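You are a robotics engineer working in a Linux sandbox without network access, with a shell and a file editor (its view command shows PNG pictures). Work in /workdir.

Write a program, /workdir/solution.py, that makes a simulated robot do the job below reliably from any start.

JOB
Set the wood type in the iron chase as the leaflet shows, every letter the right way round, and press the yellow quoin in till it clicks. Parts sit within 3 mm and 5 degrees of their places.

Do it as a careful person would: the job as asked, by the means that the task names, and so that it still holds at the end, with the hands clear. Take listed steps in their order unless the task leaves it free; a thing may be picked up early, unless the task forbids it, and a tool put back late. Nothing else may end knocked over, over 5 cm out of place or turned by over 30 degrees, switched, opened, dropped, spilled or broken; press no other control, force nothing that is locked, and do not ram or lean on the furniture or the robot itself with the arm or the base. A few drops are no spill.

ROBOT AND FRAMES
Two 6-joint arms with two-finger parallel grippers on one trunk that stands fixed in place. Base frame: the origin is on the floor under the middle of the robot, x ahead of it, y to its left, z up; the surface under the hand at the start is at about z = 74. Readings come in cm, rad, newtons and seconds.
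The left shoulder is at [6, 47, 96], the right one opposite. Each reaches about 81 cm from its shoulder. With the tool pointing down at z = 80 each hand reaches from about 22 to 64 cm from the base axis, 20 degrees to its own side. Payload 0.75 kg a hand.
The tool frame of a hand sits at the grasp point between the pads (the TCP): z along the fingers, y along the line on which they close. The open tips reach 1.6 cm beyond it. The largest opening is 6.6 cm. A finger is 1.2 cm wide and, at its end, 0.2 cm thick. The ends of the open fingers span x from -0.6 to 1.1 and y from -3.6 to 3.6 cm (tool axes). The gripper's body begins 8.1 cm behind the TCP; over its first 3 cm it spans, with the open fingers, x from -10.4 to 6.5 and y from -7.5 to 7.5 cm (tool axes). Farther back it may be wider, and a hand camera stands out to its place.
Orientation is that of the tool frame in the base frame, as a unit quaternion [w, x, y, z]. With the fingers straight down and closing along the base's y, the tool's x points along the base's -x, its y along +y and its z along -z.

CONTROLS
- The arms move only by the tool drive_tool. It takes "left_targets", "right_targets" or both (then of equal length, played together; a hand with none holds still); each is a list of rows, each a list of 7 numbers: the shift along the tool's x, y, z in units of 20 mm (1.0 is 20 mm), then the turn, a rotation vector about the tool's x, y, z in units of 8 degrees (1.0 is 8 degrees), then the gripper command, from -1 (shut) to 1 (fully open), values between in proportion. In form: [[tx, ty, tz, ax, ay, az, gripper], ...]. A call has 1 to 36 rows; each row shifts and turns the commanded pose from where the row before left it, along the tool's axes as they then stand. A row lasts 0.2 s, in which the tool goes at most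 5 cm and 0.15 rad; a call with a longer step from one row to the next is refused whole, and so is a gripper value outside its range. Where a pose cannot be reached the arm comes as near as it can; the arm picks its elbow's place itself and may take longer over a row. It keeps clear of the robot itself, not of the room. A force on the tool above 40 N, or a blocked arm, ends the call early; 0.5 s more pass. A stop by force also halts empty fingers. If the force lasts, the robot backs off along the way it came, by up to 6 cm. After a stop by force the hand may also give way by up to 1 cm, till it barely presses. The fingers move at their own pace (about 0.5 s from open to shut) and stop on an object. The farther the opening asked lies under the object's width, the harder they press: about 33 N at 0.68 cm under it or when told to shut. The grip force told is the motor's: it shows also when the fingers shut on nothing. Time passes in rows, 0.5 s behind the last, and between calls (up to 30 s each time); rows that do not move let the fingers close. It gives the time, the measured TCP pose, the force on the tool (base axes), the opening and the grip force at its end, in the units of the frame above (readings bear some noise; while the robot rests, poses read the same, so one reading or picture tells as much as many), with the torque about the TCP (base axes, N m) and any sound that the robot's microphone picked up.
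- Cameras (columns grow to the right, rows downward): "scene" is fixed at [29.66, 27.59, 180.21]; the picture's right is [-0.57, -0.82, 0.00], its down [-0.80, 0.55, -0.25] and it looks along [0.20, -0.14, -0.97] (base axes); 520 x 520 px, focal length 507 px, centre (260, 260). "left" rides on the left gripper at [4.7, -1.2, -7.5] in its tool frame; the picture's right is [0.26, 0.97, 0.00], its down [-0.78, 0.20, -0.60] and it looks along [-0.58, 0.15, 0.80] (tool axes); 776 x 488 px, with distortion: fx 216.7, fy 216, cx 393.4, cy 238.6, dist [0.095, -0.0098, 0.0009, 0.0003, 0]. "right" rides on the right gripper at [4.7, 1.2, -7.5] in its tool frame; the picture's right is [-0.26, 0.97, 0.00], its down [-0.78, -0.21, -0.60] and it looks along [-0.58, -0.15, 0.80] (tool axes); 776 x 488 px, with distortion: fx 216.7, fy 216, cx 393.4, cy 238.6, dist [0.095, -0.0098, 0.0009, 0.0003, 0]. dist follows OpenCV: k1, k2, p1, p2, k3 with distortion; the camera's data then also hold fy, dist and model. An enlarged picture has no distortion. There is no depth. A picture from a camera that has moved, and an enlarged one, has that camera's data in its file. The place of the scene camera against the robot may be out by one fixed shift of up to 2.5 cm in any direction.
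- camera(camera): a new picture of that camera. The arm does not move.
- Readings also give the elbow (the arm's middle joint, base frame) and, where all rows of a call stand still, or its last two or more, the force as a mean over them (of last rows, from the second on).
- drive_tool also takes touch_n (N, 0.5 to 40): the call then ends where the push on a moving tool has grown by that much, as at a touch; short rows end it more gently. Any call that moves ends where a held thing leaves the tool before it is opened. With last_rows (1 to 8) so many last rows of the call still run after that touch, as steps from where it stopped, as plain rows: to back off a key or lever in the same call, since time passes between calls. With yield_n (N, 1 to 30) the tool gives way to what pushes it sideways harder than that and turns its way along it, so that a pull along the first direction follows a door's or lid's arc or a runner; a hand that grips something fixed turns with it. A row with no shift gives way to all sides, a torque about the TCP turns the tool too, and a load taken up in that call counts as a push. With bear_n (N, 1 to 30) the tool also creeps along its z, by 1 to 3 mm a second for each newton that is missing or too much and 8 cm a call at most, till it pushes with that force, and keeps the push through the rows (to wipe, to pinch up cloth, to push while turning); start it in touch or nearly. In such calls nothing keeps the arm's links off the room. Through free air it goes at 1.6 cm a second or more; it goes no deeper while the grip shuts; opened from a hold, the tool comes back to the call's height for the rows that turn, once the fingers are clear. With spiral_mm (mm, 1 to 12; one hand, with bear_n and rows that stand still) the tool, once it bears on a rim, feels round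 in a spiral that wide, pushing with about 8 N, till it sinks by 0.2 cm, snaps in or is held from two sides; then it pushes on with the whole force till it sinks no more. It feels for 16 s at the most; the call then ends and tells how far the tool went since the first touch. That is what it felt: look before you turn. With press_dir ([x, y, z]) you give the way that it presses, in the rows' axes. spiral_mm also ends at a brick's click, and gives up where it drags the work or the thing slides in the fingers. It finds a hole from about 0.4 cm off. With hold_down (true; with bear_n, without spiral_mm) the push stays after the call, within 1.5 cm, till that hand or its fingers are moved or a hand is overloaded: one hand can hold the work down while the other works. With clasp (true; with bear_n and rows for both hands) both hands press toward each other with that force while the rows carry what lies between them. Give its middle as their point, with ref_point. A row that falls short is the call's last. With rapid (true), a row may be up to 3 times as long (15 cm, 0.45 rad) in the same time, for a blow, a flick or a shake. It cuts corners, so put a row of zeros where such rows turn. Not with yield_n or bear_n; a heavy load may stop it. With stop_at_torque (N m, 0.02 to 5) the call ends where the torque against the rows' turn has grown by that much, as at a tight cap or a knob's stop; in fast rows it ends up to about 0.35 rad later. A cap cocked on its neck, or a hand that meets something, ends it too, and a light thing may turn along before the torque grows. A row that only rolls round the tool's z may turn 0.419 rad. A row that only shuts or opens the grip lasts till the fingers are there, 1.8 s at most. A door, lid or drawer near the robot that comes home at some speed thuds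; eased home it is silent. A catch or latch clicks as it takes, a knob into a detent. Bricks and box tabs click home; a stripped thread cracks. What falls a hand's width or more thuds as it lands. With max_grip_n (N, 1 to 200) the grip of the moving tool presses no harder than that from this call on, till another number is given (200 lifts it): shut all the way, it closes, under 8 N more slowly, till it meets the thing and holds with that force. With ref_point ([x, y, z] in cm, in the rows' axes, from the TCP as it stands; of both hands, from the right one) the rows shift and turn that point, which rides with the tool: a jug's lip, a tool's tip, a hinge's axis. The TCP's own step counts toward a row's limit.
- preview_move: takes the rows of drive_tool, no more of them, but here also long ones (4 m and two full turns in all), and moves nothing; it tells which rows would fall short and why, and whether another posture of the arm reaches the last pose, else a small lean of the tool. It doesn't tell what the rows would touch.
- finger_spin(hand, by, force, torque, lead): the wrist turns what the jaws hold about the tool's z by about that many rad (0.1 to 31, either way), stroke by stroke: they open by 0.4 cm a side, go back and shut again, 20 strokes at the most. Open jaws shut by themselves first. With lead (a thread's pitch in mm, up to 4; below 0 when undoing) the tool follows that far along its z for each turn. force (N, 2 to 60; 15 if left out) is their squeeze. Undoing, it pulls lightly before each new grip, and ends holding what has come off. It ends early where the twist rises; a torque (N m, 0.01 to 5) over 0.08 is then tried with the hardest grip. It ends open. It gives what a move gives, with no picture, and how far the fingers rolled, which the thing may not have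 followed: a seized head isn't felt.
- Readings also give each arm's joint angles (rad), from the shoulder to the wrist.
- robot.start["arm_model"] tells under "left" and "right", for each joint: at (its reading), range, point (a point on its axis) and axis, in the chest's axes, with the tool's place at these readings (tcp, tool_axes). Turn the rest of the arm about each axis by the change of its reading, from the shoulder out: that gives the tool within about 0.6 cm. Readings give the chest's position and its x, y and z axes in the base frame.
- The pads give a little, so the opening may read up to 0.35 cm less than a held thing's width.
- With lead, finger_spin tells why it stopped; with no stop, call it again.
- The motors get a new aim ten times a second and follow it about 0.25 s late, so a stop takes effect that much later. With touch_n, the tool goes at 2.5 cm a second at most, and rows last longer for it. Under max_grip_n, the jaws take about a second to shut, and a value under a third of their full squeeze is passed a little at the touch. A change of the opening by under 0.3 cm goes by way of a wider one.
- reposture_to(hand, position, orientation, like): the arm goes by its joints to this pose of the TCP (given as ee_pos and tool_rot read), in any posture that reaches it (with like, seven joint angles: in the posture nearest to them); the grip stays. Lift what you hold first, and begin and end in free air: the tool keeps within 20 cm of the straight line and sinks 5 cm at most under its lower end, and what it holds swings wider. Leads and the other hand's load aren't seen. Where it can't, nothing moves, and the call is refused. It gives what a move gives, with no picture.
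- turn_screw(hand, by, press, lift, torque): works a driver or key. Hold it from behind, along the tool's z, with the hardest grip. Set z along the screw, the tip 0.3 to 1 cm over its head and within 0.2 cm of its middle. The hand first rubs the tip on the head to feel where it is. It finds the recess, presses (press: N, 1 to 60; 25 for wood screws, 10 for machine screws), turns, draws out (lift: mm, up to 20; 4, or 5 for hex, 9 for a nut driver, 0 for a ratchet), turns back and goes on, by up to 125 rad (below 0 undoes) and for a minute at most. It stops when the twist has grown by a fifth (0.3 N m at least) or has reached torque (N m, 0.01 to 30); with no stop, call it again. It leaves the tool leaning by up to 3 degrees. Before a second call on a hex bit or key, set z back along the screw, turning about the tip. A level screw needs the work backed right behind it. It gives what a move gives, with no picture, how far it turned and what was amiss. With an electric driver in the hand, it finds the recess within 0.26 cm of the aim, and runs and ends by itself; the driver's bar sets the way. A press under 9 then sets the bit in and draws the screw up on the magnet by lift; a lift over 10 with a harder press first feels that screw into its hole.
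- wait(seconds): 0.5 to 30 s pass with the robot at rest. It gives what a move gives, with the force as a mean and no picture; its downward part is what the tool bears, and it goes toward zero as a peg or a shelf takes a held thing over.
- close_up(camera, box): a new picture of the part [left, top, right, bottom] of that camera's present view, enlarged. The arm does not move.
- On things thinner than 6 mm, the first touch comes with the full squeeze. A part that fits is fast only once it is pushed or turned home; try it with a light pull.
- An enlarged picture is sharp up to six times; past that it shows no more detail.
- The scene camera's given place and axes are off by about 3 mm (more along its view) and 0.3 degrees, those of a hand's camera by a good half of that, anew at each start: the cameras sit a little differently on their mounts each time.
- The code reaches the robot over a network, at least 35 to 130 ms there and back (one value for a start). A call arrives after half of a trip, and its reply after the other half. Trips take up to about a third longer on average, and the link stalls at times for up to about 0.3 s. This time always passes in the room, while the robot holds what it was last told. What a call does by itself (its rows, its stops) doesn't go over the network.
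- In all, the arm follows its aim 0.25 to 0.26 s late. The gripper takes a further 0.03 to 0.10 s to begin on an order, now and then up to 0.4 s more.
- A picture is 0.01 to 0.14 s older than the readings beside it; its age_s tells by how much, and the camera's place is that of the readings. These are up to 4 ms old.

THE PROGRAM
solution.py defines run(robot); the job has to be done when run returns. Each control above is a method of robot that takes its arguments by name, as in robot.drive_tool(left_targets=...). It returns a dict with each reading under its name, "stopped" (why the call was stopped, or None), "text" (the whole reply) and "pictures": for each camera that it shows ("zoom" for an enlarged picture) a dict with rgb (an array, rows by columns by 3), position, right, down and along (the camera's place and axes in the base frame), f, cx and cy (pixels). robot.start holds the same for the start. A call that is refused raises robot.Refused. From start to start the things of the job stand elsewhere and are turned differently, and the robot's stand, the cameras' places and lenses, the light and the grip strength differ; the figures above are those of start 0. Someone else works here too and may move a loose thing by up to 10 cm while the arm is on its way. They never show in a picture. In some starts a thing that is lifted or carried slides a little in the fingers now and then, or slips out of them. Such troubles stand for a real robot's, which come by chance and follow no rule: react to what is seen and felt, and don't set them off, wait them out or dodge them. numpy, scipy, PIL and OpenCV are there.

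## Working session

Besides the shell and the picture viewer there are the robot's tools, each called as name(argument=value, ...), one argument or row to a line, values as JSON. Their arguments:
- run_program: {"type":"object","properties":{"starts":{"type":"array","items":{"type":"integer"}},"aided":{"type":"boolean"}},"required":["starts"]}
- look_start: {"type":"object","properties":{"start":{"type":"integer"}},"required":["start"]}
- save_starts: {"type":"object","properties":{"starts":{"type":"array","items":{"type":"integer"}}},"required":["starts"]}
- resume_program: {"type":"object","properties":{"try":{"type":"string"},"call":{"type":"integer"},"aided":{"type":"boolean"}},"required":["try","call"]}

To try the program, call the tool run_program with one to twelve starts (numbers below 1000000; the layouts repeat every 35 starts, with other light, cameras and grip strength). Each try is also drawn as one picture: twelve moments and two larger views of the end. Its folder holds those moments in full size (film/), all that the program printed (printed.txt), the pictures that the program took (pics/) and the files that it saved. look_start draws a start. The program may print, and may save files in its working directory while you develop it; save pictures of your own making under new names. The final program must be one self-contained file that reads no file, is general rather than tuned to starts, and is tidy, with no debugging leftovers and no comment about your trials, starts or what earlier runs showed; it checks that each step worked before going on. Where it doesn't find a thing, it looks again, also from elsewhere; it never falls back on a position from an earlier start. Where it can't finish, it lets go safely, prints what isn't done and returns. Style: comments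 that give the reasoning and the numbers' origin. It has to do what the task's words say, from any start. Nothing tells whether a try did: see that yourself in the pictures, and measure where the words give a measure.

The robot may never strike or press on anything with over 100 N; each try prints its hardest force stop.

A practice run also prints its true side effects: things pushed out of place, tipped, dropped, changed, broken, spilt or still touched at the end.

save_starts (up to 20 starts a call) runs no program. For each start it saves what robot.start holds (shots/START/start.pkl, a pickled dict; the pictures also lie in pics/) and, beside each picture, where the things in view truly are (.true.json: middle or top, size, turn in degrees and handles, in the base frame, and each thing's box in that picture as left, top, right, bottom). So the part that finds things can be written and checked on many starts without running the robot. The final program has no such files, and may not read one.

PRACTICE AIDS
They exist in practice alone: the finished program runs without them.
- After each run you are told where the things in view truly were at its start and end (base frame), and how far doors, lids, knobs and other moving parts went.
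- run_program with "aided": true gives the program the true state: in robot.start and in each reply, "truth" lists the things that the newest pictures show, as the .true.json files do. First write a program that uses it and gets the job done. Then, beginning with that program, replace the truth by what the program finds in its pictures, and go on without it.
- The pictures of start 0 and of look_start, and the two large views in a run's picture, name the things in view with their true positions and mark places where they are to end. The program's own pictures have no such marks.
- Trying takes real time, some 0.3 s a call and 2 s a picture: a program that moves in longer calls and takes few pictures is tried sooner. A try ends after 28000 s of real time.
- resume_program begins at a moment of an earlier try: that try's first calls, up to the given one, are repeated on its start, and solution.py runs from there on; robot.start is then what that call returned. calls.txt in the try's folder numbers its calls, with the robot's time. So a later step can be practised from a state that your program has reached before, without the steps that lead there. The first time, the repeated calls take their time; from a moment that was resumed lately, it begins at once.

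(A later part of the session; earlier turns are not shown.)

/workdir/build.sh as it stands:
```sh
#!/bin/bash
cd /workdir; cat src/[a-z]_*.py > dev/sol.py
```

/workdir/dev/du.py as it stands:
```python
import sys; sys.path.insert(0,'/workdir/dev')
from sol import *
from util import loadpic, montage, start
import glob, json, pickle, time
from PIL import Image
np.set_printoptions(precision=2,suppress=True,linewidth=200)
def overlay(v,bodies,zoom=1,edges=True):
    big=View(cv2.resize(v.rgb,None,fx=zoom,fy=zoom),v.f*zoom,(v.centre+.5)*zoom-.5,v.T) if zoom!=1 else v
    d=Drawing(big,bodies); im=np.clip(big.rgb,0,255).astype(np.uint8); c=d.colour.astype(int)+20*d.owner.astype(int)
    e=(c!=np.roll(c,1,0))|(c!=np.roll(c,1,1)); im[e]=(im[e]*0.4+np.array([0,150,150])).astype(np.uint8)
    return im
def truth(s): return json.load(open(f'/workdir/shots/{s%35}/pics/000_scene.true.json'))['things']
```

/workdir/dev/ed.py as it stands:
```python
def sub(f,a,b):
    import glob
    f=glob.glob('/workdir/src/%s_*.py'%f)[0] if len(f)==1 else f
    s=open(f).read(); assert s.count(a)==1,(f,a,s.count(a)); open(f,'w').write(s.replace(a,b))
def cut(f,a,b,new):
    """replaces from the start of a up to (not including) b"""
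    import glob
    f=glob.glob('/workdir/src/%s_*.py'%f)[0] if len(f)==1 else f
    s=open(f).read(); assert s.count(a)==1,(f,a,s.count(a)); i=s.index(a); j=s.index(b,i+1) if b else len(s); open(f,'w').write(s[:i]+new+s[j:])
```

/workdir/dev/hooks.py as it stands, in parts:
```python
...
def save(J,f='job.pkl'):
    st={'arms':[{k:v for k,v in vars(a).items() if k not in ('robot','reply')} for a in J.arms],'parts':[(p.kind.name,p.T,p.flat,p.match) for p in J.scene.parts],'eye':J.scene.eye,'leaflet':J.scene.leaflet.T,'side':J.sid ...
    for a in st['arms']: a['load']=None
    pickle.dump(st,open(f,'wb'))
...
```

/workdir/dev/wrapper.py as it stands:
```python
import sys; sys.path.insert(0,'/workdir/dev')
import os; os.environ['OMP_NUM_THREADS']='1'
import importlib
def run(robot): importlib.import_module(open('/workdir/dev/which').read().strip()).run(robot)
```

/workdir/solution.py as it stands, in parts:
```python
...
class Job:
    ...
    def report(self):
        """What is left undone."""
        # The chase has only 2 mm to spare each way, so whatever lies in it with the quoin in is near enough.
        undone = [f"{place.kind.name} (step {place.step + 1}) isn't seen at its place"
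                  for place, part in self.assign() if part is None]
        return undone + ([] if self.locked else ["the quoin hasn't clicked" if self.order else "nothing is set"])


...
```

run_program(
  starts=[200,201,202,203,204,205,206,207,208,209],
)

```text
start 200: the program ran to its end; ended at 1005 s after 531 calls; force stops 0; side effects: none; picture: runs/033_start200/film.png
truly, at the start (base frame, cm): letter m block middle [34.7, -3.3, 76.1], turned 84.0 degrees; letter e block middle [39.6, -9.5, 76.1], turned -79.0 degrees; letter r block middle [50.1, 38.4, 76.1], turned 13.0 degrees; letter r block middle [45.8, -5.0, 76.1], turned -105.0 degrees; letter y block middle [60.9, 9.4, 75.7], turned 62.0 degrees; spacing strip middle [31.5, 37.0, 75.5], turned -90.0 degrees; star ornament middle [60.4, -3.9, 75.8], turned 140.0 degrees; letter a block middle [47.9, -18.8, 75.6], turned -128.0 degrees; letter n block middle [38.4, -22.7, 75.2], turned 41.0 degrees; letter d block middle [36.3, 42.9, 76.1], turned -13.0 degrees; star ornament middle [55.8, 31.7, 76.1], turned 95.0 degrees; spacing strip middle [30.7, -18.0, 75.4], turned 78.0 degrees; letter b block middle [41.9, 29.8, 76.1], turned -156.0 degrees; letter r block middle [51.7, 0.8, 76.1], turned 127.0 degrees; letter i block middle [63.7, 26.5, 75.2], turned 120.0 degrees; letter g block middle [49.5, 54.7, 75.2], turned 130.0 degrees
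truly, at the end (base frame, cm): letter m block middle [54.1, 9.4, 76.4], turned -90.0 degrees; letter e block middle [54.1, 12.9, 76.4], turned -90.0 degrees; letter r block middle [43.9, 11.5, 76.4], turned -90.0 degrees; letter r block middle [54.1, 18.8, 76.4], turned -90.0 degrees; letter y block middle [54.1, 21.9, 76.4], turned -90.0 degrees; spacing strip middle [51.5, 15.4, 75.8], turned -90.0 degrees; star ornament middle [49.0, 21.9, 76.4], turned 90.0 degrees; letter a block middle [49.0, 12.3, 76.4], turned -90.0 degrees; letter n block middle [49.0, 15.8, 76.4], turned 90.0 degrees; letter d block middle [49.0, 18.8, 76.4], turned -90.0 degrees; star ornament middle [49.0, 8.8, 76.4], turned 0.0 degrees; spacing strip middle [46.4, 15.4, 75.8], turned 90.0 degrees; letter b block middle [43.9, 8.6, 76.4], turned -90.0 degrees; letter r block middle [54.1, 15.8, 76.4], turned -90.0 degrees; letter i block middle [43.9, 13.8, 76.4], turned 90.0 degrees; letter g block middle [43.9, 16.2, 76.4], turned -90.0 degrees
Done: the type is set and the quoin has clicked.

start 201: the program ran to its end; ended at 958 s after 490 calls; force stops 0; side effects: none; picture: runs/033_start201/film.png
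truly, at the start (base frame, cm): letter m block middle [48.4, -29.5, 76.1], turned -103.0 degrees; letter e block middle [40.0, -37.1, 75.2], turned -53.0 degrees; letter r block middle [55.9, 4.5, 75.6], turned 6.0 degrees; letter r block middle [34.9, -13.9, 76.1], turned -109.0 degrees; letter y block middle [45.8, 21.7, 76.1], turned 133.0 degrees; spacing strip middle [26.5, 22.0, 75.5], turned -90.0 degrees; star ornament middle [39.6, -29.1, 76.1], turned 88.0 degrees; letter a block middle [46.4, -39.7, 75.2], turned 112.0 degrees; letter n block middle [39.7, -23.7, 76.1], turned -59.0 degrees; letter d block middle [52.9, 32.3, 76.1], turned 94.0 degrees; star ornament middle [58.6, 16.1, 75.2], turned -111.0 degrees; spacing strip middle [26.5, -21.0, 75.5], turned -90.0 degrees; letter b block middle [47.2, 29.3, 76.1], turned -64.0 degrees; letter r block middle [55.6, -27.5, 75.7], turned -92.0 degrees; letter i block middle [52.4, 38.8, 75.2], turned 74.0 degrees; letter g block middle [31.1, 37.5, 75.2], turned -115.0 degrees
truly, at the end (base frame, cm): letter m block middle [49.0, -5.7, 76.4], turned -90.0 degrees; letter e block middle [49.0, -2.1, 76.4], turned -90.0 degrees; letter r block middle [49.0, 0.7, 76.4], turned -90.0 degrees; letter r block middle [49.0, 3.8, 76.4], turned -90.0 degrees; letter y block middle [49.0, 6.9, 76.4], turned -90.0 degrees; spacing strip middle [41.4, 0.3, 75.8], turned -90.0 degrees; star ornament middle [43.9, 6.9, 76.4], turned 0.0 degrees; letter a block middle [43.9, -2.7, 76.4], turned -90.0 degrees; letter n block middle [43.9, 0.7, 76.4], turned -90.0 degrees; letter d block middle [43.9, 3.7, 76.4], turned -90.0 degrees; star ornament middle [43.9, -6.2, 76.4], turned 180.0 degrees; spacing strip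 middle [46.5, 0.4, 75.8], turned -90.0 degrees; letter b block middle [38.8, -6.4, 76.4], turned -90.0 degrees; letter r block middle [38.8, -3.5, 76.4], turned -90.0 degrees; letter i block middle [38.8, -1.2, 76.4], turned -90.0 degrees; letter g block middle [38.8, 1.2, 76.4], turned -90.0 degrees
Done: the type is set and the quoin has clicked.

start 202: the program ran to its end; ended at 983 s after 500 calls; force stops 0; side effects: none; picture: runs/033_start202/film.png
truly, at the start (base frame, cm): letter m block middle [54.7, -28.6, 75.6], turned -29.0 degrees; letter e block middle [41.4, -24.9, 76.1], turned -36.0 degrees; letter r block middle [44.5, 44.7, 75.2], turned -72.0 degrees; letter r block middle [47.9, -32.0, 75.2], turned -150.0 degrees; letter y block middle [60.8, -10.3, 75.7], turned -64.0 degrees; spacing strip middle [31.5, 27.0, 75.5], turned -90.0 degrees; star ornament middle [44.9, -8.1, 76.1], turned -104.0 degrees; letter a block middle [47.1, -23.1, 76.1], turned 154.0 degrees; letter n block middle [63.3, -16.1, 75.2], turned 5.0 degrees; letter d block middle [56.1, 37.0, 76.1], turned -49.0 degrees; star ornament middle [48.7, 30.9, 76.1], turned 176.0 degrees; spacing strip middle [31.5, -16.0, 75.5], turned -90.0 degrees; letter b block middle [60.9, 21.4, 75.7], turned -74.0 degrees; letter r block middle [39.6, -36.0, 75.2], turned 116.0 degrees; letter i block middle [45.1, 24.8, 76.1], turned -74.0 degrees; letter g block middle [29.9, 43.3, 75.2], turned 31.0 degrees
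truly, at the end (base frame, cm): letter m block middle [54.1, -0.7, 76.4], turned -90.0 degrees; letter e block middle [54.1, 2.9, 76.4], turned -90.0 degrees; letter r block middle [54.1, 8.7, 76.4], turned -90.0 degrees; letter r block middle [54.1, 5.7, 76.4], turned -90.0 degrees; letter y block middle [54.0, 11.9, 76.4], turned -90.0 degrees; spacing strip middle [46.4, 5.3, 75.8], turned 90.0 degrees; star ornament middle [49.0, -1.2, 76.4], turned -90.0 degrees; letter a block middle [49.0, 2.3, 76.4], turned -90.0 degrees; letter n block middle [49.0, 5.7, 76.4], turned 90.0 degrees; letter d block middle [49.0, 8.7, 76.4], turned -90.0 degrees; star ornament middle [48.9, 11.8, 76.4], turned 0.0 degrees; spacing strip middle [51.5, 5.3, 75.8], turned -90.0 degrees; letter b block middle [43.9, -1.4, 76.4], turned -90.0 degrees; letter r block middle [43.9, 1.5, 76.4], turned -90.0 degrees; letter i block middle [43.9, 3.8, 76.4], turned 90.0 degrees; letter g block middle [43.9, 6.2, 76.4], turned -90.0 degrees
Done: the type is set and the quoin has clicked.

start 203: the program ran to its end; ended at 964 s after 516 calls; force stops 0; side effects: none; picture: runs/033_start203/film.png
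truly, at the start (base frame, cm): letter m block middle [61.5, 10.7, 75.6], turned 70.0 degrees; letter e block middle [63.1, 23.9, 75.2], turned -23.0 degrees; letter r block middle [30.6, 52.7, 75.2], turned -158.0 degrees; letter r block middle [51.9, 1.9, 76.1], turned 156.0 degrees; letter y block middle [56.1, 30.7, 76.1], turned -14.0 degrees; spacing strip middle [31.5, 37.0, 75.5], turned -90.0 degrees; star ornament middle [44.7, -13.0, 76.1], turned 119.0 degrees; letter a block middle [51.0, -11.6, 76.1], turned 76.0 degrees; letter n block middle [62.7, -8.0, 75.2], turned 171.0 degrees; letter d block middle [55.5, 42.7, 76.1], turned -1.0 degrees; star ornament middle [62.4, 36.9, 75.2], turned 94.0 degrees; spacing strip middle [32.6, -17.6, 75.4], turned 103.0 degrees; letter b block middle [62.2, 17.7, 75.2], turned 101.0 degrees; letter r block middle [30.9, 2.1, 76.1], turned 10.0 degrees; letter i block middle [55.2, 50.2, 75.2], turned 141.0 degrees; letter g block middle [29.0, 10.4, 76.1], turned -179.0 degrees
truly, at the end (base frame, cm): letter m block middle [54.0, 9.4, 76.4], turned -90.0 degrees; letter e block middle [54.0, 12.9, 76.4], turned -90.0 degrees; letter r block middle [43.8, 11.6, 76.4], turned -90.0 degrees; letter r block middle [54.0, 15.8, 76.4], turned -90.0 degrees; letter y block middle [54.0, 22.0, 76.4], turned -90.0 degrees; spacing strip middle [51.5, 15.4, 75.8], turned -90.0 degrees; star ornament middle [48.9, 21.9, 76.4], turned 90.0 degrees; letter a block middle [48.9, 12.4, 76.4], turned -90.0 degrees; letter n block middle [48.9, 15.8, 76.4], turned -90.0 degrees; letter d block middle [48.9, 18.8, 76.4], turned -90.0 degrees; star ornament middle [48.9, 8.9, 76.4], turned 0.0 degrees; spacing strip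 middle [46.4, 15.4, 75.8], turned 90.0 degrees; letter b block middle [43.8, 8.6, 76.4], turned -90.0 degrees; letter r block middle [54.0, 18.8, 76.4], turned -90.0 degrees; letter i block middle [43.8, 13.9, 76.4], turned -90.0 degrees; letter g block middle [43.8, 16.2, 76.4], turned -90.0 degrees
Done: the type is set and the quoin has clicked.

start 204: the program ran to its end; ended at 1042 s after 558 calls; force stops 0; side effects: none; picture: runs/033_start204/film.png
truly, at the start (base frame, cm): letter m block middle [57.9, -31.2, 75.2], turned 144.0 degrees; letter e block middle [51.6, -39.2, 76.1], turned -50.0 degrees; letter r block middle [58.2, -9.7, 75.2], turned 134.0 degrees; letter r block middle [55.5, -23.8, 75.8], turned 155.0 degrees; letter y block middle [34.2, 17.0, 76.1], turned -161.0 degrees; spacing strip middle [28.7, 14.8, 75.5], turned 87.0 degrees; star ornament middle [35.1, -25.4, 76.1], turned -154.0 degrees; letter a block middle [48.9, -45.8, 75.2], turned -167.0 degrees; letter n block middle [47.9, -33.9, 76.1], turned -86.0 degrees; letter d block middle [53.6, 8.8, 76.1], turned 163.0 degrees; star ornament middle [40.9, 5.5, 76.1], turned -15.0 degrees; spacing strip middle [28.8, -29.0, 75.5], turned -85.0 degrees; letter b block middle [47.6, 5.7, 76.1], turned -88.0 degrees; letter r block middle [41.1, -46.1, 75.2], turned -84.0 degrees; letter i block middle [40.3, 21.1, 76.1], turned 177.0 degrees; letter g block middle [49.2, 30.9, 75.2], turned 76.0 degrees
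truly, at the end (base frame, cm): letter m block middle [49.1, -15.4, 76.4], turned -90.0 degrees; letter e block middle [49.1, -11.8, 76.4], turned -90.0 degrees; letter r block middle [49.1, -5.9, 76.4], turned -90.0 degrees; letter r block middle [49.1, -8.9, 76.4], turned -90.0 degrees; letter y block middle [49.1, -2.8, 76.4], turned -90.0 degrees; spacing strip middle [41.4, -9.3, 75.8], turned 90.0 degrees; star ornament middle [44.0, -15.9, 76.4], turned 0.0 degrees; letter a block middle [44.0, -12.3, 76.4], turned -90.0 degrees; letter n block middle [44.0, -8.9, 76.4], turned 90.0 degrees; letter d block middle [44.0, -5.9, 76.4], turned -90.0 degrees; star ornament middle [44.0, -2.8, 76.4], turned 90.0 degrees; spacing strip middle [46.5, -9.4, 75.8], turned -90.0 degrees; letter b block middle [38.9, -16.2, 76.4], turned -90.0 degrees; letter r block middle [38.9, -13.2, 76.4], turned -90.0 degrees; letter i block middle [38.9, -10.8, 76.4], turned 90.0 degrees; letter g block middle [38.9, -8.5, 76.4], turned -90.0 degrees
Setback: stopped in row 31 (right hand): the held thing left the tool; the commanded pose is now the measured one
Setback: the fingers closed on nothing at A
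Done: the type is set and the quoin has clicked.

start 205: the program ran to its end; ended at 968 s after 525 calls; force stops 0; side effects: none; picture: runs/033_start205/film.png
truly, at the start (base frame, cm): letter m block middle [46.5, -12.4, 76.1], turned 157.0 degrees; letter e block middle [35.9, 11.3, 76.1], turned 90.0 degrees; letter r block middle [58.5, 36.1, 76.1], turned -76.0 degrees; letter r block middle [53.5, -8.2, 76.1], turned -87.0 degrees; letter y block middle [35.4, -0.1, 76.1], turned 177.0 degrees; spacing strip middle [31.0, 34.2, 75.5], turned 94.0 degrees; star ornament middle [60.3, -13.0, 75.8], turned -154.0 degrees; letter a block middle [38.9, -24.1, 76.1], turned -93.0 degrees; letter n block middle [44.8, -34.4, 75.2], turned -78.0 degrees; letter d block middle [62.8, 27.5, 75.2], turned -94.0 degrees; star ornament middle [51.2, 47.1, 75.2], turned -56.0 degrees; spacing strip middle [31.0, -21.0, 75.5], turned -94.0 degrees; letter b block middle [48.5, 29.4, 76.1], turned 85.0 degrees; letter r block middle [53.5, -28.1, 75.6], turned 92.0 degrees; letter i block middle [61.3, 6.7, 74.8], turned 179.0 degrees; letter g block middle [43.2, 29.7, 76.1], turned -28.0 degrees
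truly, at the end (base frame, cm): letter m block middle [54.1, -0.7, 76.4], turned -90.0 degrees; letter e block middle [54.1, 2.9, 76.4], turned -90.0 degrees; letter r block middle [54.1, 8.7, 76.4], turned -90.0 degrees; letter r block middle [54.1, 5.7, 76.4], turned -90.0 degrees; letter y block middle [54.1, 11.9, 76.4], turned -90.0 degrees; spacing strip middle [46.4, 5.3, 75.8], turned 90.0 degrees; star ornament middle [49.0, -1.2, 76.4], turned 180.0 degrees; letter a block middle [49.0, 2.3, 76.4], turned -90.0 degrees; letter n block middle [49.0, 5.7, 76.4], turned -90.0 degrees; letter d block middle [49.0, 8.7, 76.4], turned -90.0 degrees; star ornament middle [49.0, 11.8, 76.4], turned 90.0 degrees; spacing strip middle [51.5, 5.3, 75.8], turned 90.0 degrees; letter b block middle [43.9, -1.4, 76.4], turned -90.0 degrees; letter r block middle [43.9, 1.5, 76.4], turned -90.0 degrees; letter i block middle [43.9, 3.8, 76.4], turned 90.0 degrees; letter g block middle [43.9, 6.2, 76.4], turned -90.0 degrees
Done: the type is set and the quoin has clicked.

start 206: the program ran to its end; ended at 1079 s after 617 calls; force stops 0; side effects: none; picture: runs/033_start206/film.png
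truly, at the start (base frame, cm): letter m block middle [42.5, 1.4, 76.1], turned 74.0 degrees; letter e block middle [36.0, 24.2, 76.1], turned -171.0 degrees; letter r block middle [30.9, 49.6, 75.6], turned 156.0 degrees; letter r block middle [60.3, -2.5, 75.8], turned -99.0 degrees; letter y block middle [36.2, 46.7, 76.1], turned 174.0 degrees; spacing strip middle [38.0, 35.9, 75.5], turned 147.0 degrees; star ornament middle [42.1, -11.8, 76.1], turned -108.0 degrees; letter a block middle [58.1, -7.3, 76.1], turned 5.0 degrees; letter n block middle [29.7, 17.9, 76.1], turned -73.0 degrees; letter d block middle [57.0, 57.3, 75.2], turned -21.0 degrees; star ornament middle [58.9, 31.4, 76.1], turned 131.0 degrees; spacing strip middle [31.5, -6.0, 75.5], turned -90.0 degrees; letter b block middle [63.0, 18.2, 75.2], turned -102.0 degrees; letter r block middle [52.7, -13.0, 76.1], turned -60.0 degrees; letter i block middle [62.6, 3.4, 75.2], turned 173.0 degrees; letter g block middle [54.3, 43.5, 76.1], turned -18.0 degrees
truly, at the end (base frame, cm): letter m block middle [54.1, 9.4, 76.4], turned -90.0 degrees; letter e block middle [54.1, 12.9, 76.4], turned -90.0 degrees; letter r block middle [43.9, 11.6, 76.4], turned -90.0 degrees; letter r block middle [54.1, 15.8, 76.4], turned -90.0 degrees; letter y block middle [54.1, 21.9, 76.4], turned -90.0 degrees; spacing strip middle [51.5, 15.4, 75.8], turned -90.0 degrees; star ornament middle [48.9, 21.9, 76.4], turned -180.0 degrees; letter a block middle [49.0, 12.4, 76.4], turned -90.0 degrees; letter n block middle [49.0, 15.8, 76.4], turned -90.0 degrees; letter d block middle [49.0, 18.8, 76.4], turned -90.0 degrees; star ornament middle [49.0, 8.9, 76.4], turned -180.0 degrees; spacing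 strip middle [46.4, 15.4, 75.8], turned 90.0 degrees; letter b block middle [43.9, 8.6, 76.4], turned -90.0 degrees; letter r block middle [54.1, 18.8, 76.4], turned -90.0 degrees; letter i block middle [43.9, 13.9, 76.4], turned -90.0 degrees; letter g block middle [43.9, 16.2, 76.4], turned -90.0 degrees
Setback: something has been moved near *
Setback: stopped in row 1 (left hand): the held thing left the tool; the commanded pose is now the measured one
Setback: stopped in row 23 (left hand): the held thing left the tool; the commanded pose is now the measured one
Done: the type is set and the quoin has clicked.

start 207: the program ran to its end; ended at 1036 s after 528 calls; force stops 0; side effects: none; picture: runs/033_start207/film.png
truly, at the start (base frame, cm): letter m block middle [46.0, -32.4, 75.8], turned -72.0 degrees; letter e block middle [35.9, -3.1, 76.1], turned 88.0 degrees; letter r block middle [62.9, 8.0, 75.2], turned 79.0 degrees; letter r block middle [37.8, -27.5, 76.1], turned -6.0 degrees; letter y block middle [61.1, -4.3, 75.7], turned -123.0 degrees; spacing strip middle [39.6, 23.3, 75.5], turned 26.0 degrees; star ornament middle [45.0, -38.7, 75.2], turned -84.0 degrees; letter a block middle [50.0, -21.4, 76.1], turned 103.0 degrees; letter n block middle [53.5, -33.9, 75.2], turned 86.0 degrees; letter d block middle [58.5, 16.2, 76.1], turned -87.0 degrees; star ornament middle [63.0, 27.4, 75.2], turned 72.0 degrees; spacing strip middle [31.5, -21.0, 75.5], turned -90.0 degrees; letter b block middle [31.7, 35.8, 75.2], turned 91.0 degrees; letter r block middle [40.2, -20.3, 76.1], turned -166.0 degrees; letter i block middle [44.6, 39.7, 75.2], turned 101.0 degrees; letter g block middle [51.0, 36.6, 75.2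], turned -72.0 degrees
truly, at the end (base frame, cm): letter m block middle [54.0, -5.4, 76.4], turned -90.0 degrees; letter e block middle [54.0, -1.8, 76.4], turned -90.0 degrees; letter r block middle [54.0, 4.0, 76.4], turned -90.0 degrees; letter r block middle [43.8, -3.2, 76.4], turned -90.0 degrees; letter y block middle [54.0, 7.2, 76.4], turned -90.0 degrees; spacing strip middle [51.5, 0.6, 75.8], turned 90.0 degrees; star ornament middle [48.9, -5.9, 76.4], turned -180.0 degrees; letter a block middle [48.9, -2.4, 76.4], turned -90.0 degrees; letter n block middle [48.9, 1.0, 76.4], turned -90.0 degrees; letter d block middle [48.9, 4.0, 76.4], turned -90.0 degrees; star ornament middle [48.9, 7.1, 76.4], turned 0.0 degrees; spacing strip middle [46.4, 0.6, 75.8], turned 90.0 degrees; letter b block middle [43.8, -6.2, 76.4], turned -90.0 degrees; letter r block middle [54.0, 1.0, 76.4], turned -90.0 degrees; letter i block middle [43.8, -0.9, 76.4], turned 90.0 degrees; letter g block middle [43.8, 1.5, 76.4], turned -90.0 degrees
Done: the type is set and the quoin has clicked.

start 208: the program ran to its end; ended at 993 s after 532 calls; force stops 0; side effects: none; picture: runs/033_start208/film.png
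truly, at the start (base frame, cm): letter m block middle [48.4, -20.5, 76.1], turned -156.0 degrees; letter e block middle [41.9, -28.5, 76.1], turned -167.0 degrees; letter r block middle [33.0, 14.8, 76.1], turned 48.0 degrees; letter r block middle [59.2, -13.5, 75.2], turned -120.0 degrees; letter y block middle [59.1, 16.8, 75.2], turned -115.0 degrees; spacing strip middle [26.5, 22.0, 75.5], turned -90.0 degrees; star ornament middle [27.6, -33.3, 75.2], turned -90.0 degrees; letter a block middle [40.3, -39.1, 75.2], turned -86.0 degrees; letter n block middle [41.3, -13.2, 76.1], turned -144.0 degrees; letter d block middle [30.5, 7.9, 76.1], turned 11.0 degrees; star ornament middle [57.1, 5.7, 75.2], turned 151.0 degrees; spacing strip middle [31.9, -26.6, 75.5], turned -89.0 degrees; letter b block middle [27.5, 40.5, 75.2], turned -27.0 degrees; letter r block middle [56.0, -6.4, 75.6], turned -177.0 degrees; letter i block middle [35.8, 28.9, 76.1], turned -32.0 degrees; letter g block middle [43.1, 39.5, 75.2], turned -121.0 degrees
truly, at the end (base frame, cm): letter m block middle [49.0, -5.7, 76.4], turned -90.0 degrees; letter e block middle [49.0, -2.1, 76.4], turned -90.0 degrees; letter r block middle [49.0, 0.7, 76.4], turned -90.0 degrees; letter r block middle [38.8, -3.5, 76.4], turned -90.0 degrees; letter y block middle [49.0, 6.9, 76.4], turned -90.0 degrees; spacing strip middle [46.5, 0.4, 75.8], turned -90.0 degrees; star ornament middle [43.9, 6.9, 76.4], turned 90.0 degrees; letter a block middle [43.9, -2.7, 76.4], turned -90.0 degrees; letter n block middle [43.9, 0.7, 76.4], turned 90.0 degrees; letter d block middle [43.9, 3.7, 76.4], turned -90.0 degrees; star ornament middle [43.9, -6.2, 76.4], turned 90.0 degrees; spacing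 strip middle [41.4, 0.3, 75.8], turned 90.0 degrees; letter b block middle [38.8, -6.4, 76.4], turned -90.0 degrees; letter r block middle [49.0, 3.7, 76.4], turned -90.0 degrees; letter i block middle [38.8, -1.2, 76.4], turned 90.0 degrees; letter g block middle [38.8, 1.2, 76.4], turned -90.0 degrees
Done: the type is set and the quoin has clicked.

start 209: the program ran to its end; ended at 1009 s after 518 calls; force stops 0; side effects: none; picture: runs/033_start209/film.png
truly, at the start (base frame, cm): letter m block middle [61.0, -11.6, 75.7], turned -49.0 degrees; letter e block middle [49.4, -1.3, 76.1], turned 177.0 degrees; letter r block middle [57.3, 28.6, 76.1], turned -163.0 degrees; letter r block middle [29.2, 13.2, 76.1], turned -1.0 degrees; letter y block middle [36.9, 34.7, 76.1], turned -98.0 degrees; spacing strip middle [31.5, 37.0, 75.5], turned -90.0 degrees; star ornament middle [44.6, -2.9, 76.1], turned 17.0 degrees; letter a block middle [41.2, -21.6, 75.2], turned 108.0 degrees; letter n block middle [49.2, -19.0, 75.2], turned -38.0 degrees; letter d block middle [42.5, 43.7, 76.1], turned 50.0 degrees; star ornament middle [62.4, 38.2, 75.2], turned -173.0 degrees; spacing strip middle [30.2, -17.3, 75.4], turned -86.0 degrees; letter b block middle [52.9, 44.6, 76.1], turned -53.0 degrees; letter r block middle [62.9, 23.2, 75.2], turned -5.0 degrees; letter i block middle [38.5, -0.1, 76.1], turned -93.0 degrees; letter g block middle [37.0, 28.6, 76.1], turned -156.0 degrees
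truly, at the end (base frame, cm): letter m block middle [54.1, 9.3, 76.4], turned -90.0 degrees; letter e block middle [54.1, 12.9, 76.4], turned -90.0 degrees; letter r block middle [54.1, 15.7, 76.4], turned -90.0 degrees; letter r block middle [43.9, 11.5, 76.4], turned -90.0 degrees; letter y block middle [54.1, 21.9, 76.4], turned -90.0 degrees; spacing strip middle [51.5, 15.4, 75.8], turned -90.0 degrees; star ornament middle [49.0, 8.8, 76.4], turned 90.0 degrees; letter a block middle [49.0, 12.3, 76.4], turned -90.0 degrees; letter n block middle [49.0, 15.7, 76.4], turned 90.0 degrees; letter d block middle [49.0, 18.7, 76.4], turned -90.0 degrees; star ornament middle [49.0, 21.9, 76.4], turned 0.0 degrees; spacing strip middle [46.4, 15.4, 75.8], turned -90.0 degrees; letter b block middle [43.9, 8.6, 76.4], turned -90.0 degrees; letter r block middle [54.1, 18.7, 76.4], turned -90.0 degrees; letter i block middle [43.9, 13.8, 76.4], turned -90.0 degrees; letter g block middle [43.9, 16.2, 76.4], turned -90.0 degrees
Done: the type is set and the quoin has clicked.
```

```bash
cd /workdir; ls runs/033_start200/pics | tail -6; ls runs/033_start200/film | tail -4; cat > dev/ends.py <<'E'
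import sys,glob,json,re
from PIL import Image, ImageDraw
ds=sorted(sum((glob.glob('/workdir/runs/%s*'%p) for p in sys.argv[1:]),[]))
n=len(ds); cols=4 if n>6 else 3; S=400
o=Image.new('RGB',(cols*S,((n+cols-1)//cols)*S))
for k,d in enumerate(ds):
    fs=sorted(glob.glob(d+'/pics/*.png'),key=lambda f:int(re.findall(r'(\d+)_',f.split('/')[-1])[0]))
    last=max(i for i,f in enumerate(fs) if f.endswith('scene.png'))
    f=fs[min(last+1,len(fs)-1)]
    im=Image.open(f).convert('RGB').resize((S,S),Image.LANCZOS); ImageDraw.Draw(im).text((4,4),d.split('/')[-1]+' '+f.split('/')[-1],fill=(255,255,0))
    o.paste(im,((k%cols)*S,(k//cols)*S))
o.save('/tmp/a.png')
E
python3 dev/ends.py 033
```

```text
581_scene.json
581_scene.png
582_zoom.json
582_zoom.png
583_zoom.json
583_zoom.png
08_690s.png
09_807s.png
10_947s.png
11_1005s.png
```

View /tmp/a.png

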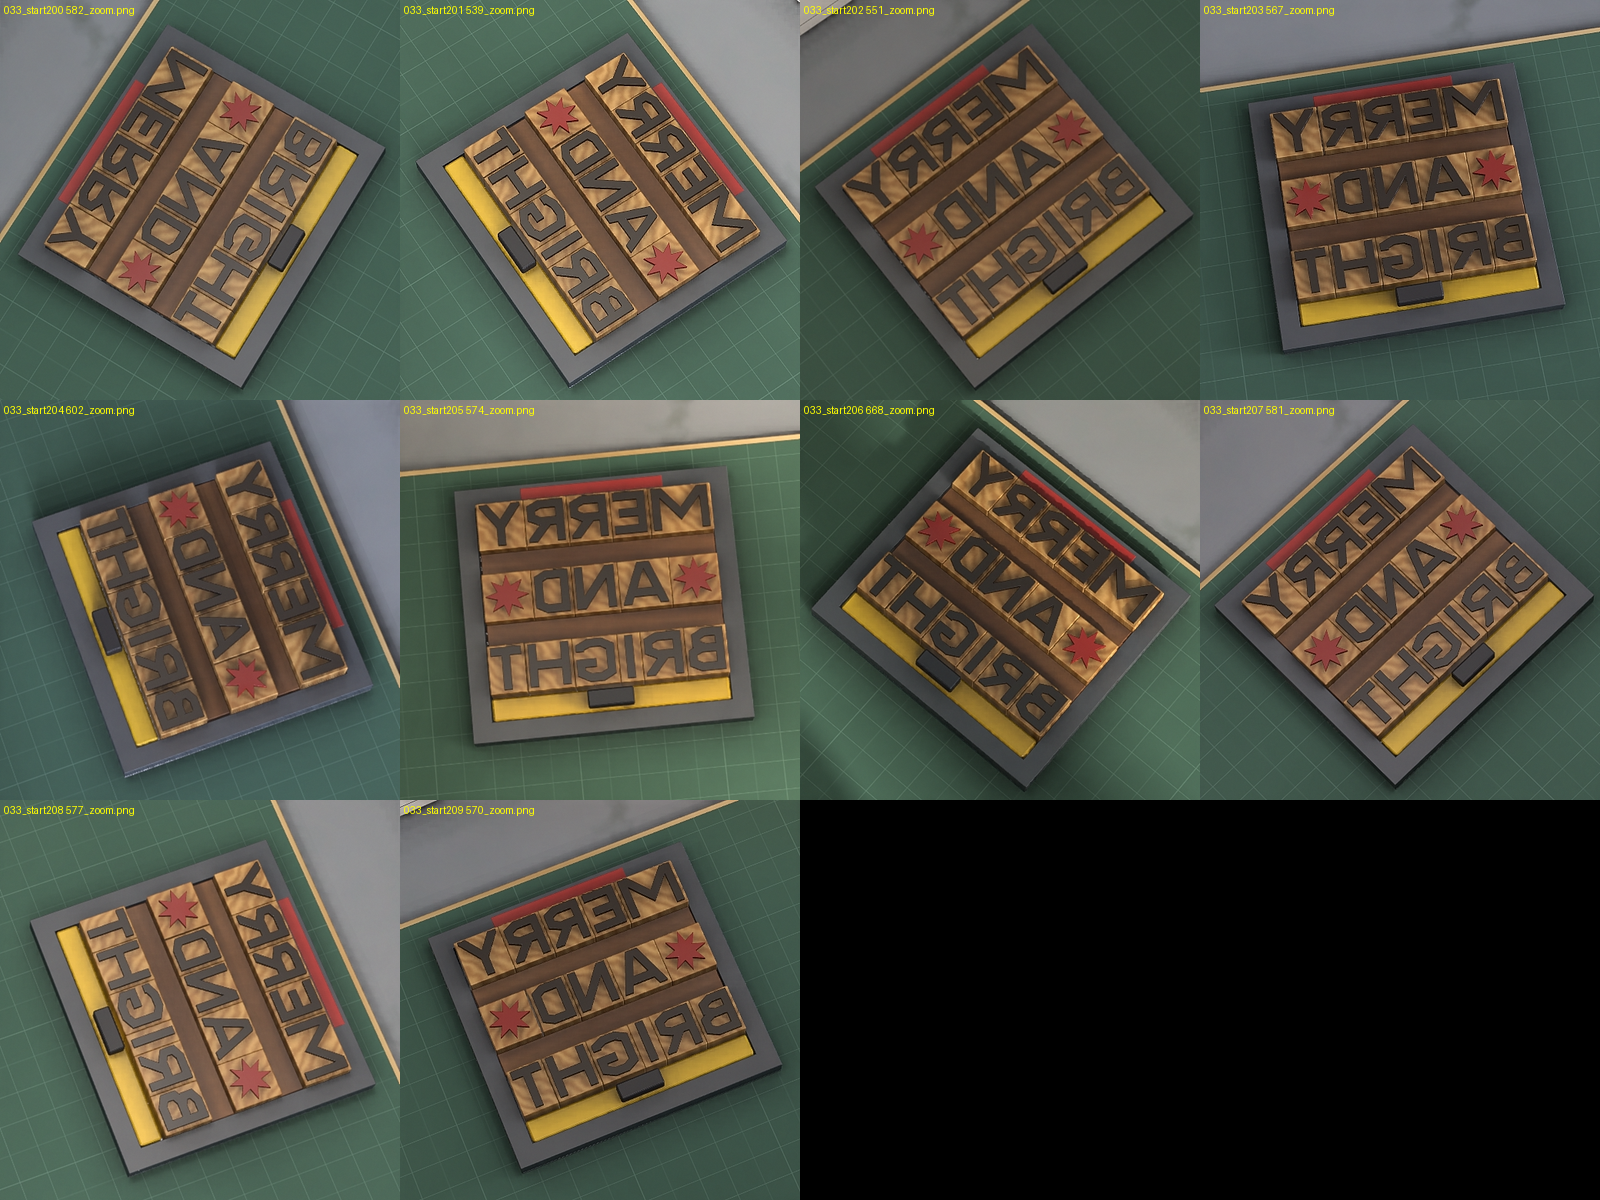

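```bash
cd /workdir; ls pics | head -30; ls runs | head -12; ls runs/001*/pics runs/002*/pics 2>/dev/null | grep -v json | head -60
```

```text
a.png
b.png
body.png
m0.png
m1.png
t.png
002_start1
004_start0
005_start0
006_start0
006_start26
006_start29
007_start0
008_start0
008_start15
008_start20
008_start24
008_start26
runs/002_start1/pics:
000_left.png
000_right.png
000_scene.png
```

```bash
cd /workdir; ls runs/004_start0/pics runs/005_start0/pics | grep -v json | head -40; ls dev | head -80; python3 -c "
from PIL import Image
import glob
for f in glob.glob('pics/*.png'): print(f, Image.open(f).size)"
```

```text
runs/004_start0/pics:
000_left.png
000_right.png
000_scene.png
002_scene.png
003_zoom.png
004_zoom.png
005_zoom.png
006_zoom.png
007_zoom.png
008_zoom.png
009_zoom.png
010_zoom.png
011_zoom.png
012_zoom.png

runs/005_start0/pics:
000_left.png
000_right.png
000_scene.png
048_left.png
__pycache__
a1.py
a2.py
a3.py
a4.py
b1.py
b2.py
bases.pkl
cfg.json
collect.py
du.py
e1.py
e2.py
e3.py
e4.py
e5.py
ed.py
ends.py
fake.py
g1.py
g2.py
g3.py
g4.py
glyph_raw.pkl
hooks.py
hv.pkl
hv2.pkl
lg
lib.py
m1.py
m2.py
m3.py
names.py
ov
p1.py
parts.pkl
prev.pkl
shapes.pkl
sol.py
static.pkl
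static2.pkl
static3.pkl
sv.py
t1.py
t2.py
t3.py
t4.py
t5.py
t6.py
t7.py
t8.py
t9.py
tau.pkl
util.py
v1.py
v2.py
v3.py
v4.py
v5.py
vis.py
which
wrapper.py
x1.py
x2.py
x3.py
y1.py
pics/t.png (1552, 974)
pics/m0.png (1560, 1040)
pics/a.png (1470, 1050)
pics/m1.png (1560, 1040)
pics/body.png (1500, 600)
pics/b.png (1600, 320)
```

```bash
cd /workdir; python3 -c "
from PIL import Image
import glob
fs=sorted(glob.glob('runs/004_start0/pics/*zoom.png'))
o=Image.new('RGB',(5*320,2*320))
for k,f in enumerate(fs[:10]): o.paste(Image.open(f).resize((320,320)),((k%5)*320,(k//5)*320))
o.save('/tmp/a.png')"
```

```text
(no output)
```

View /tmp/a.png

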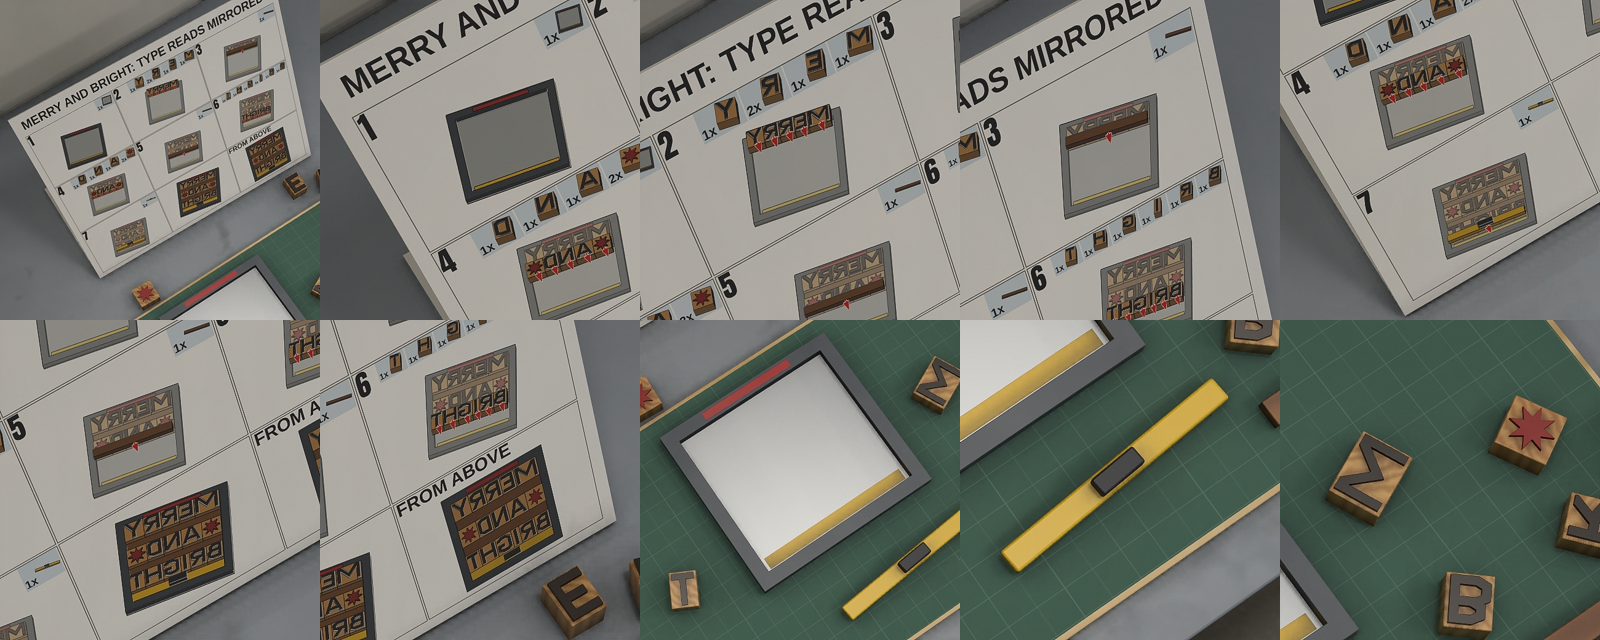

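```bash
cd /workdir; cp solution.py dev/final_033.py; cd dev; python3 - <<'E'
from ed import *
sub('i','''(step {place.step + 1})''','''(step {place.step + 2} of the leaflet)''')
E
cd ..; ./build.sh; echo '{"n":90,"drop":[],"drops":0}' > dev/cfg.json; cp dev/wrapper.py solution.py; grep -n "push" dev/hooks.py | cut -c1-200
```

```text
56:tr('take',lambda J,r:ps(r.part)); tr('put',lambda J,r,a,p:p and p.kind.name); tr('recover'); tr('push',lambda J,p,t,w,at,f:(ps(p),at)); tr('lock'); tr('search'); tr('inspect',lambda J,p:[x.kind.nam
```

```bash
cd /workdir; sed -i "s/lambda J,p,t,w,at,f:/lambda J,p,t,w,at:/" dev/hooks.py; cd dev; python3 -c "import x2"
```

```text
(no output)
```

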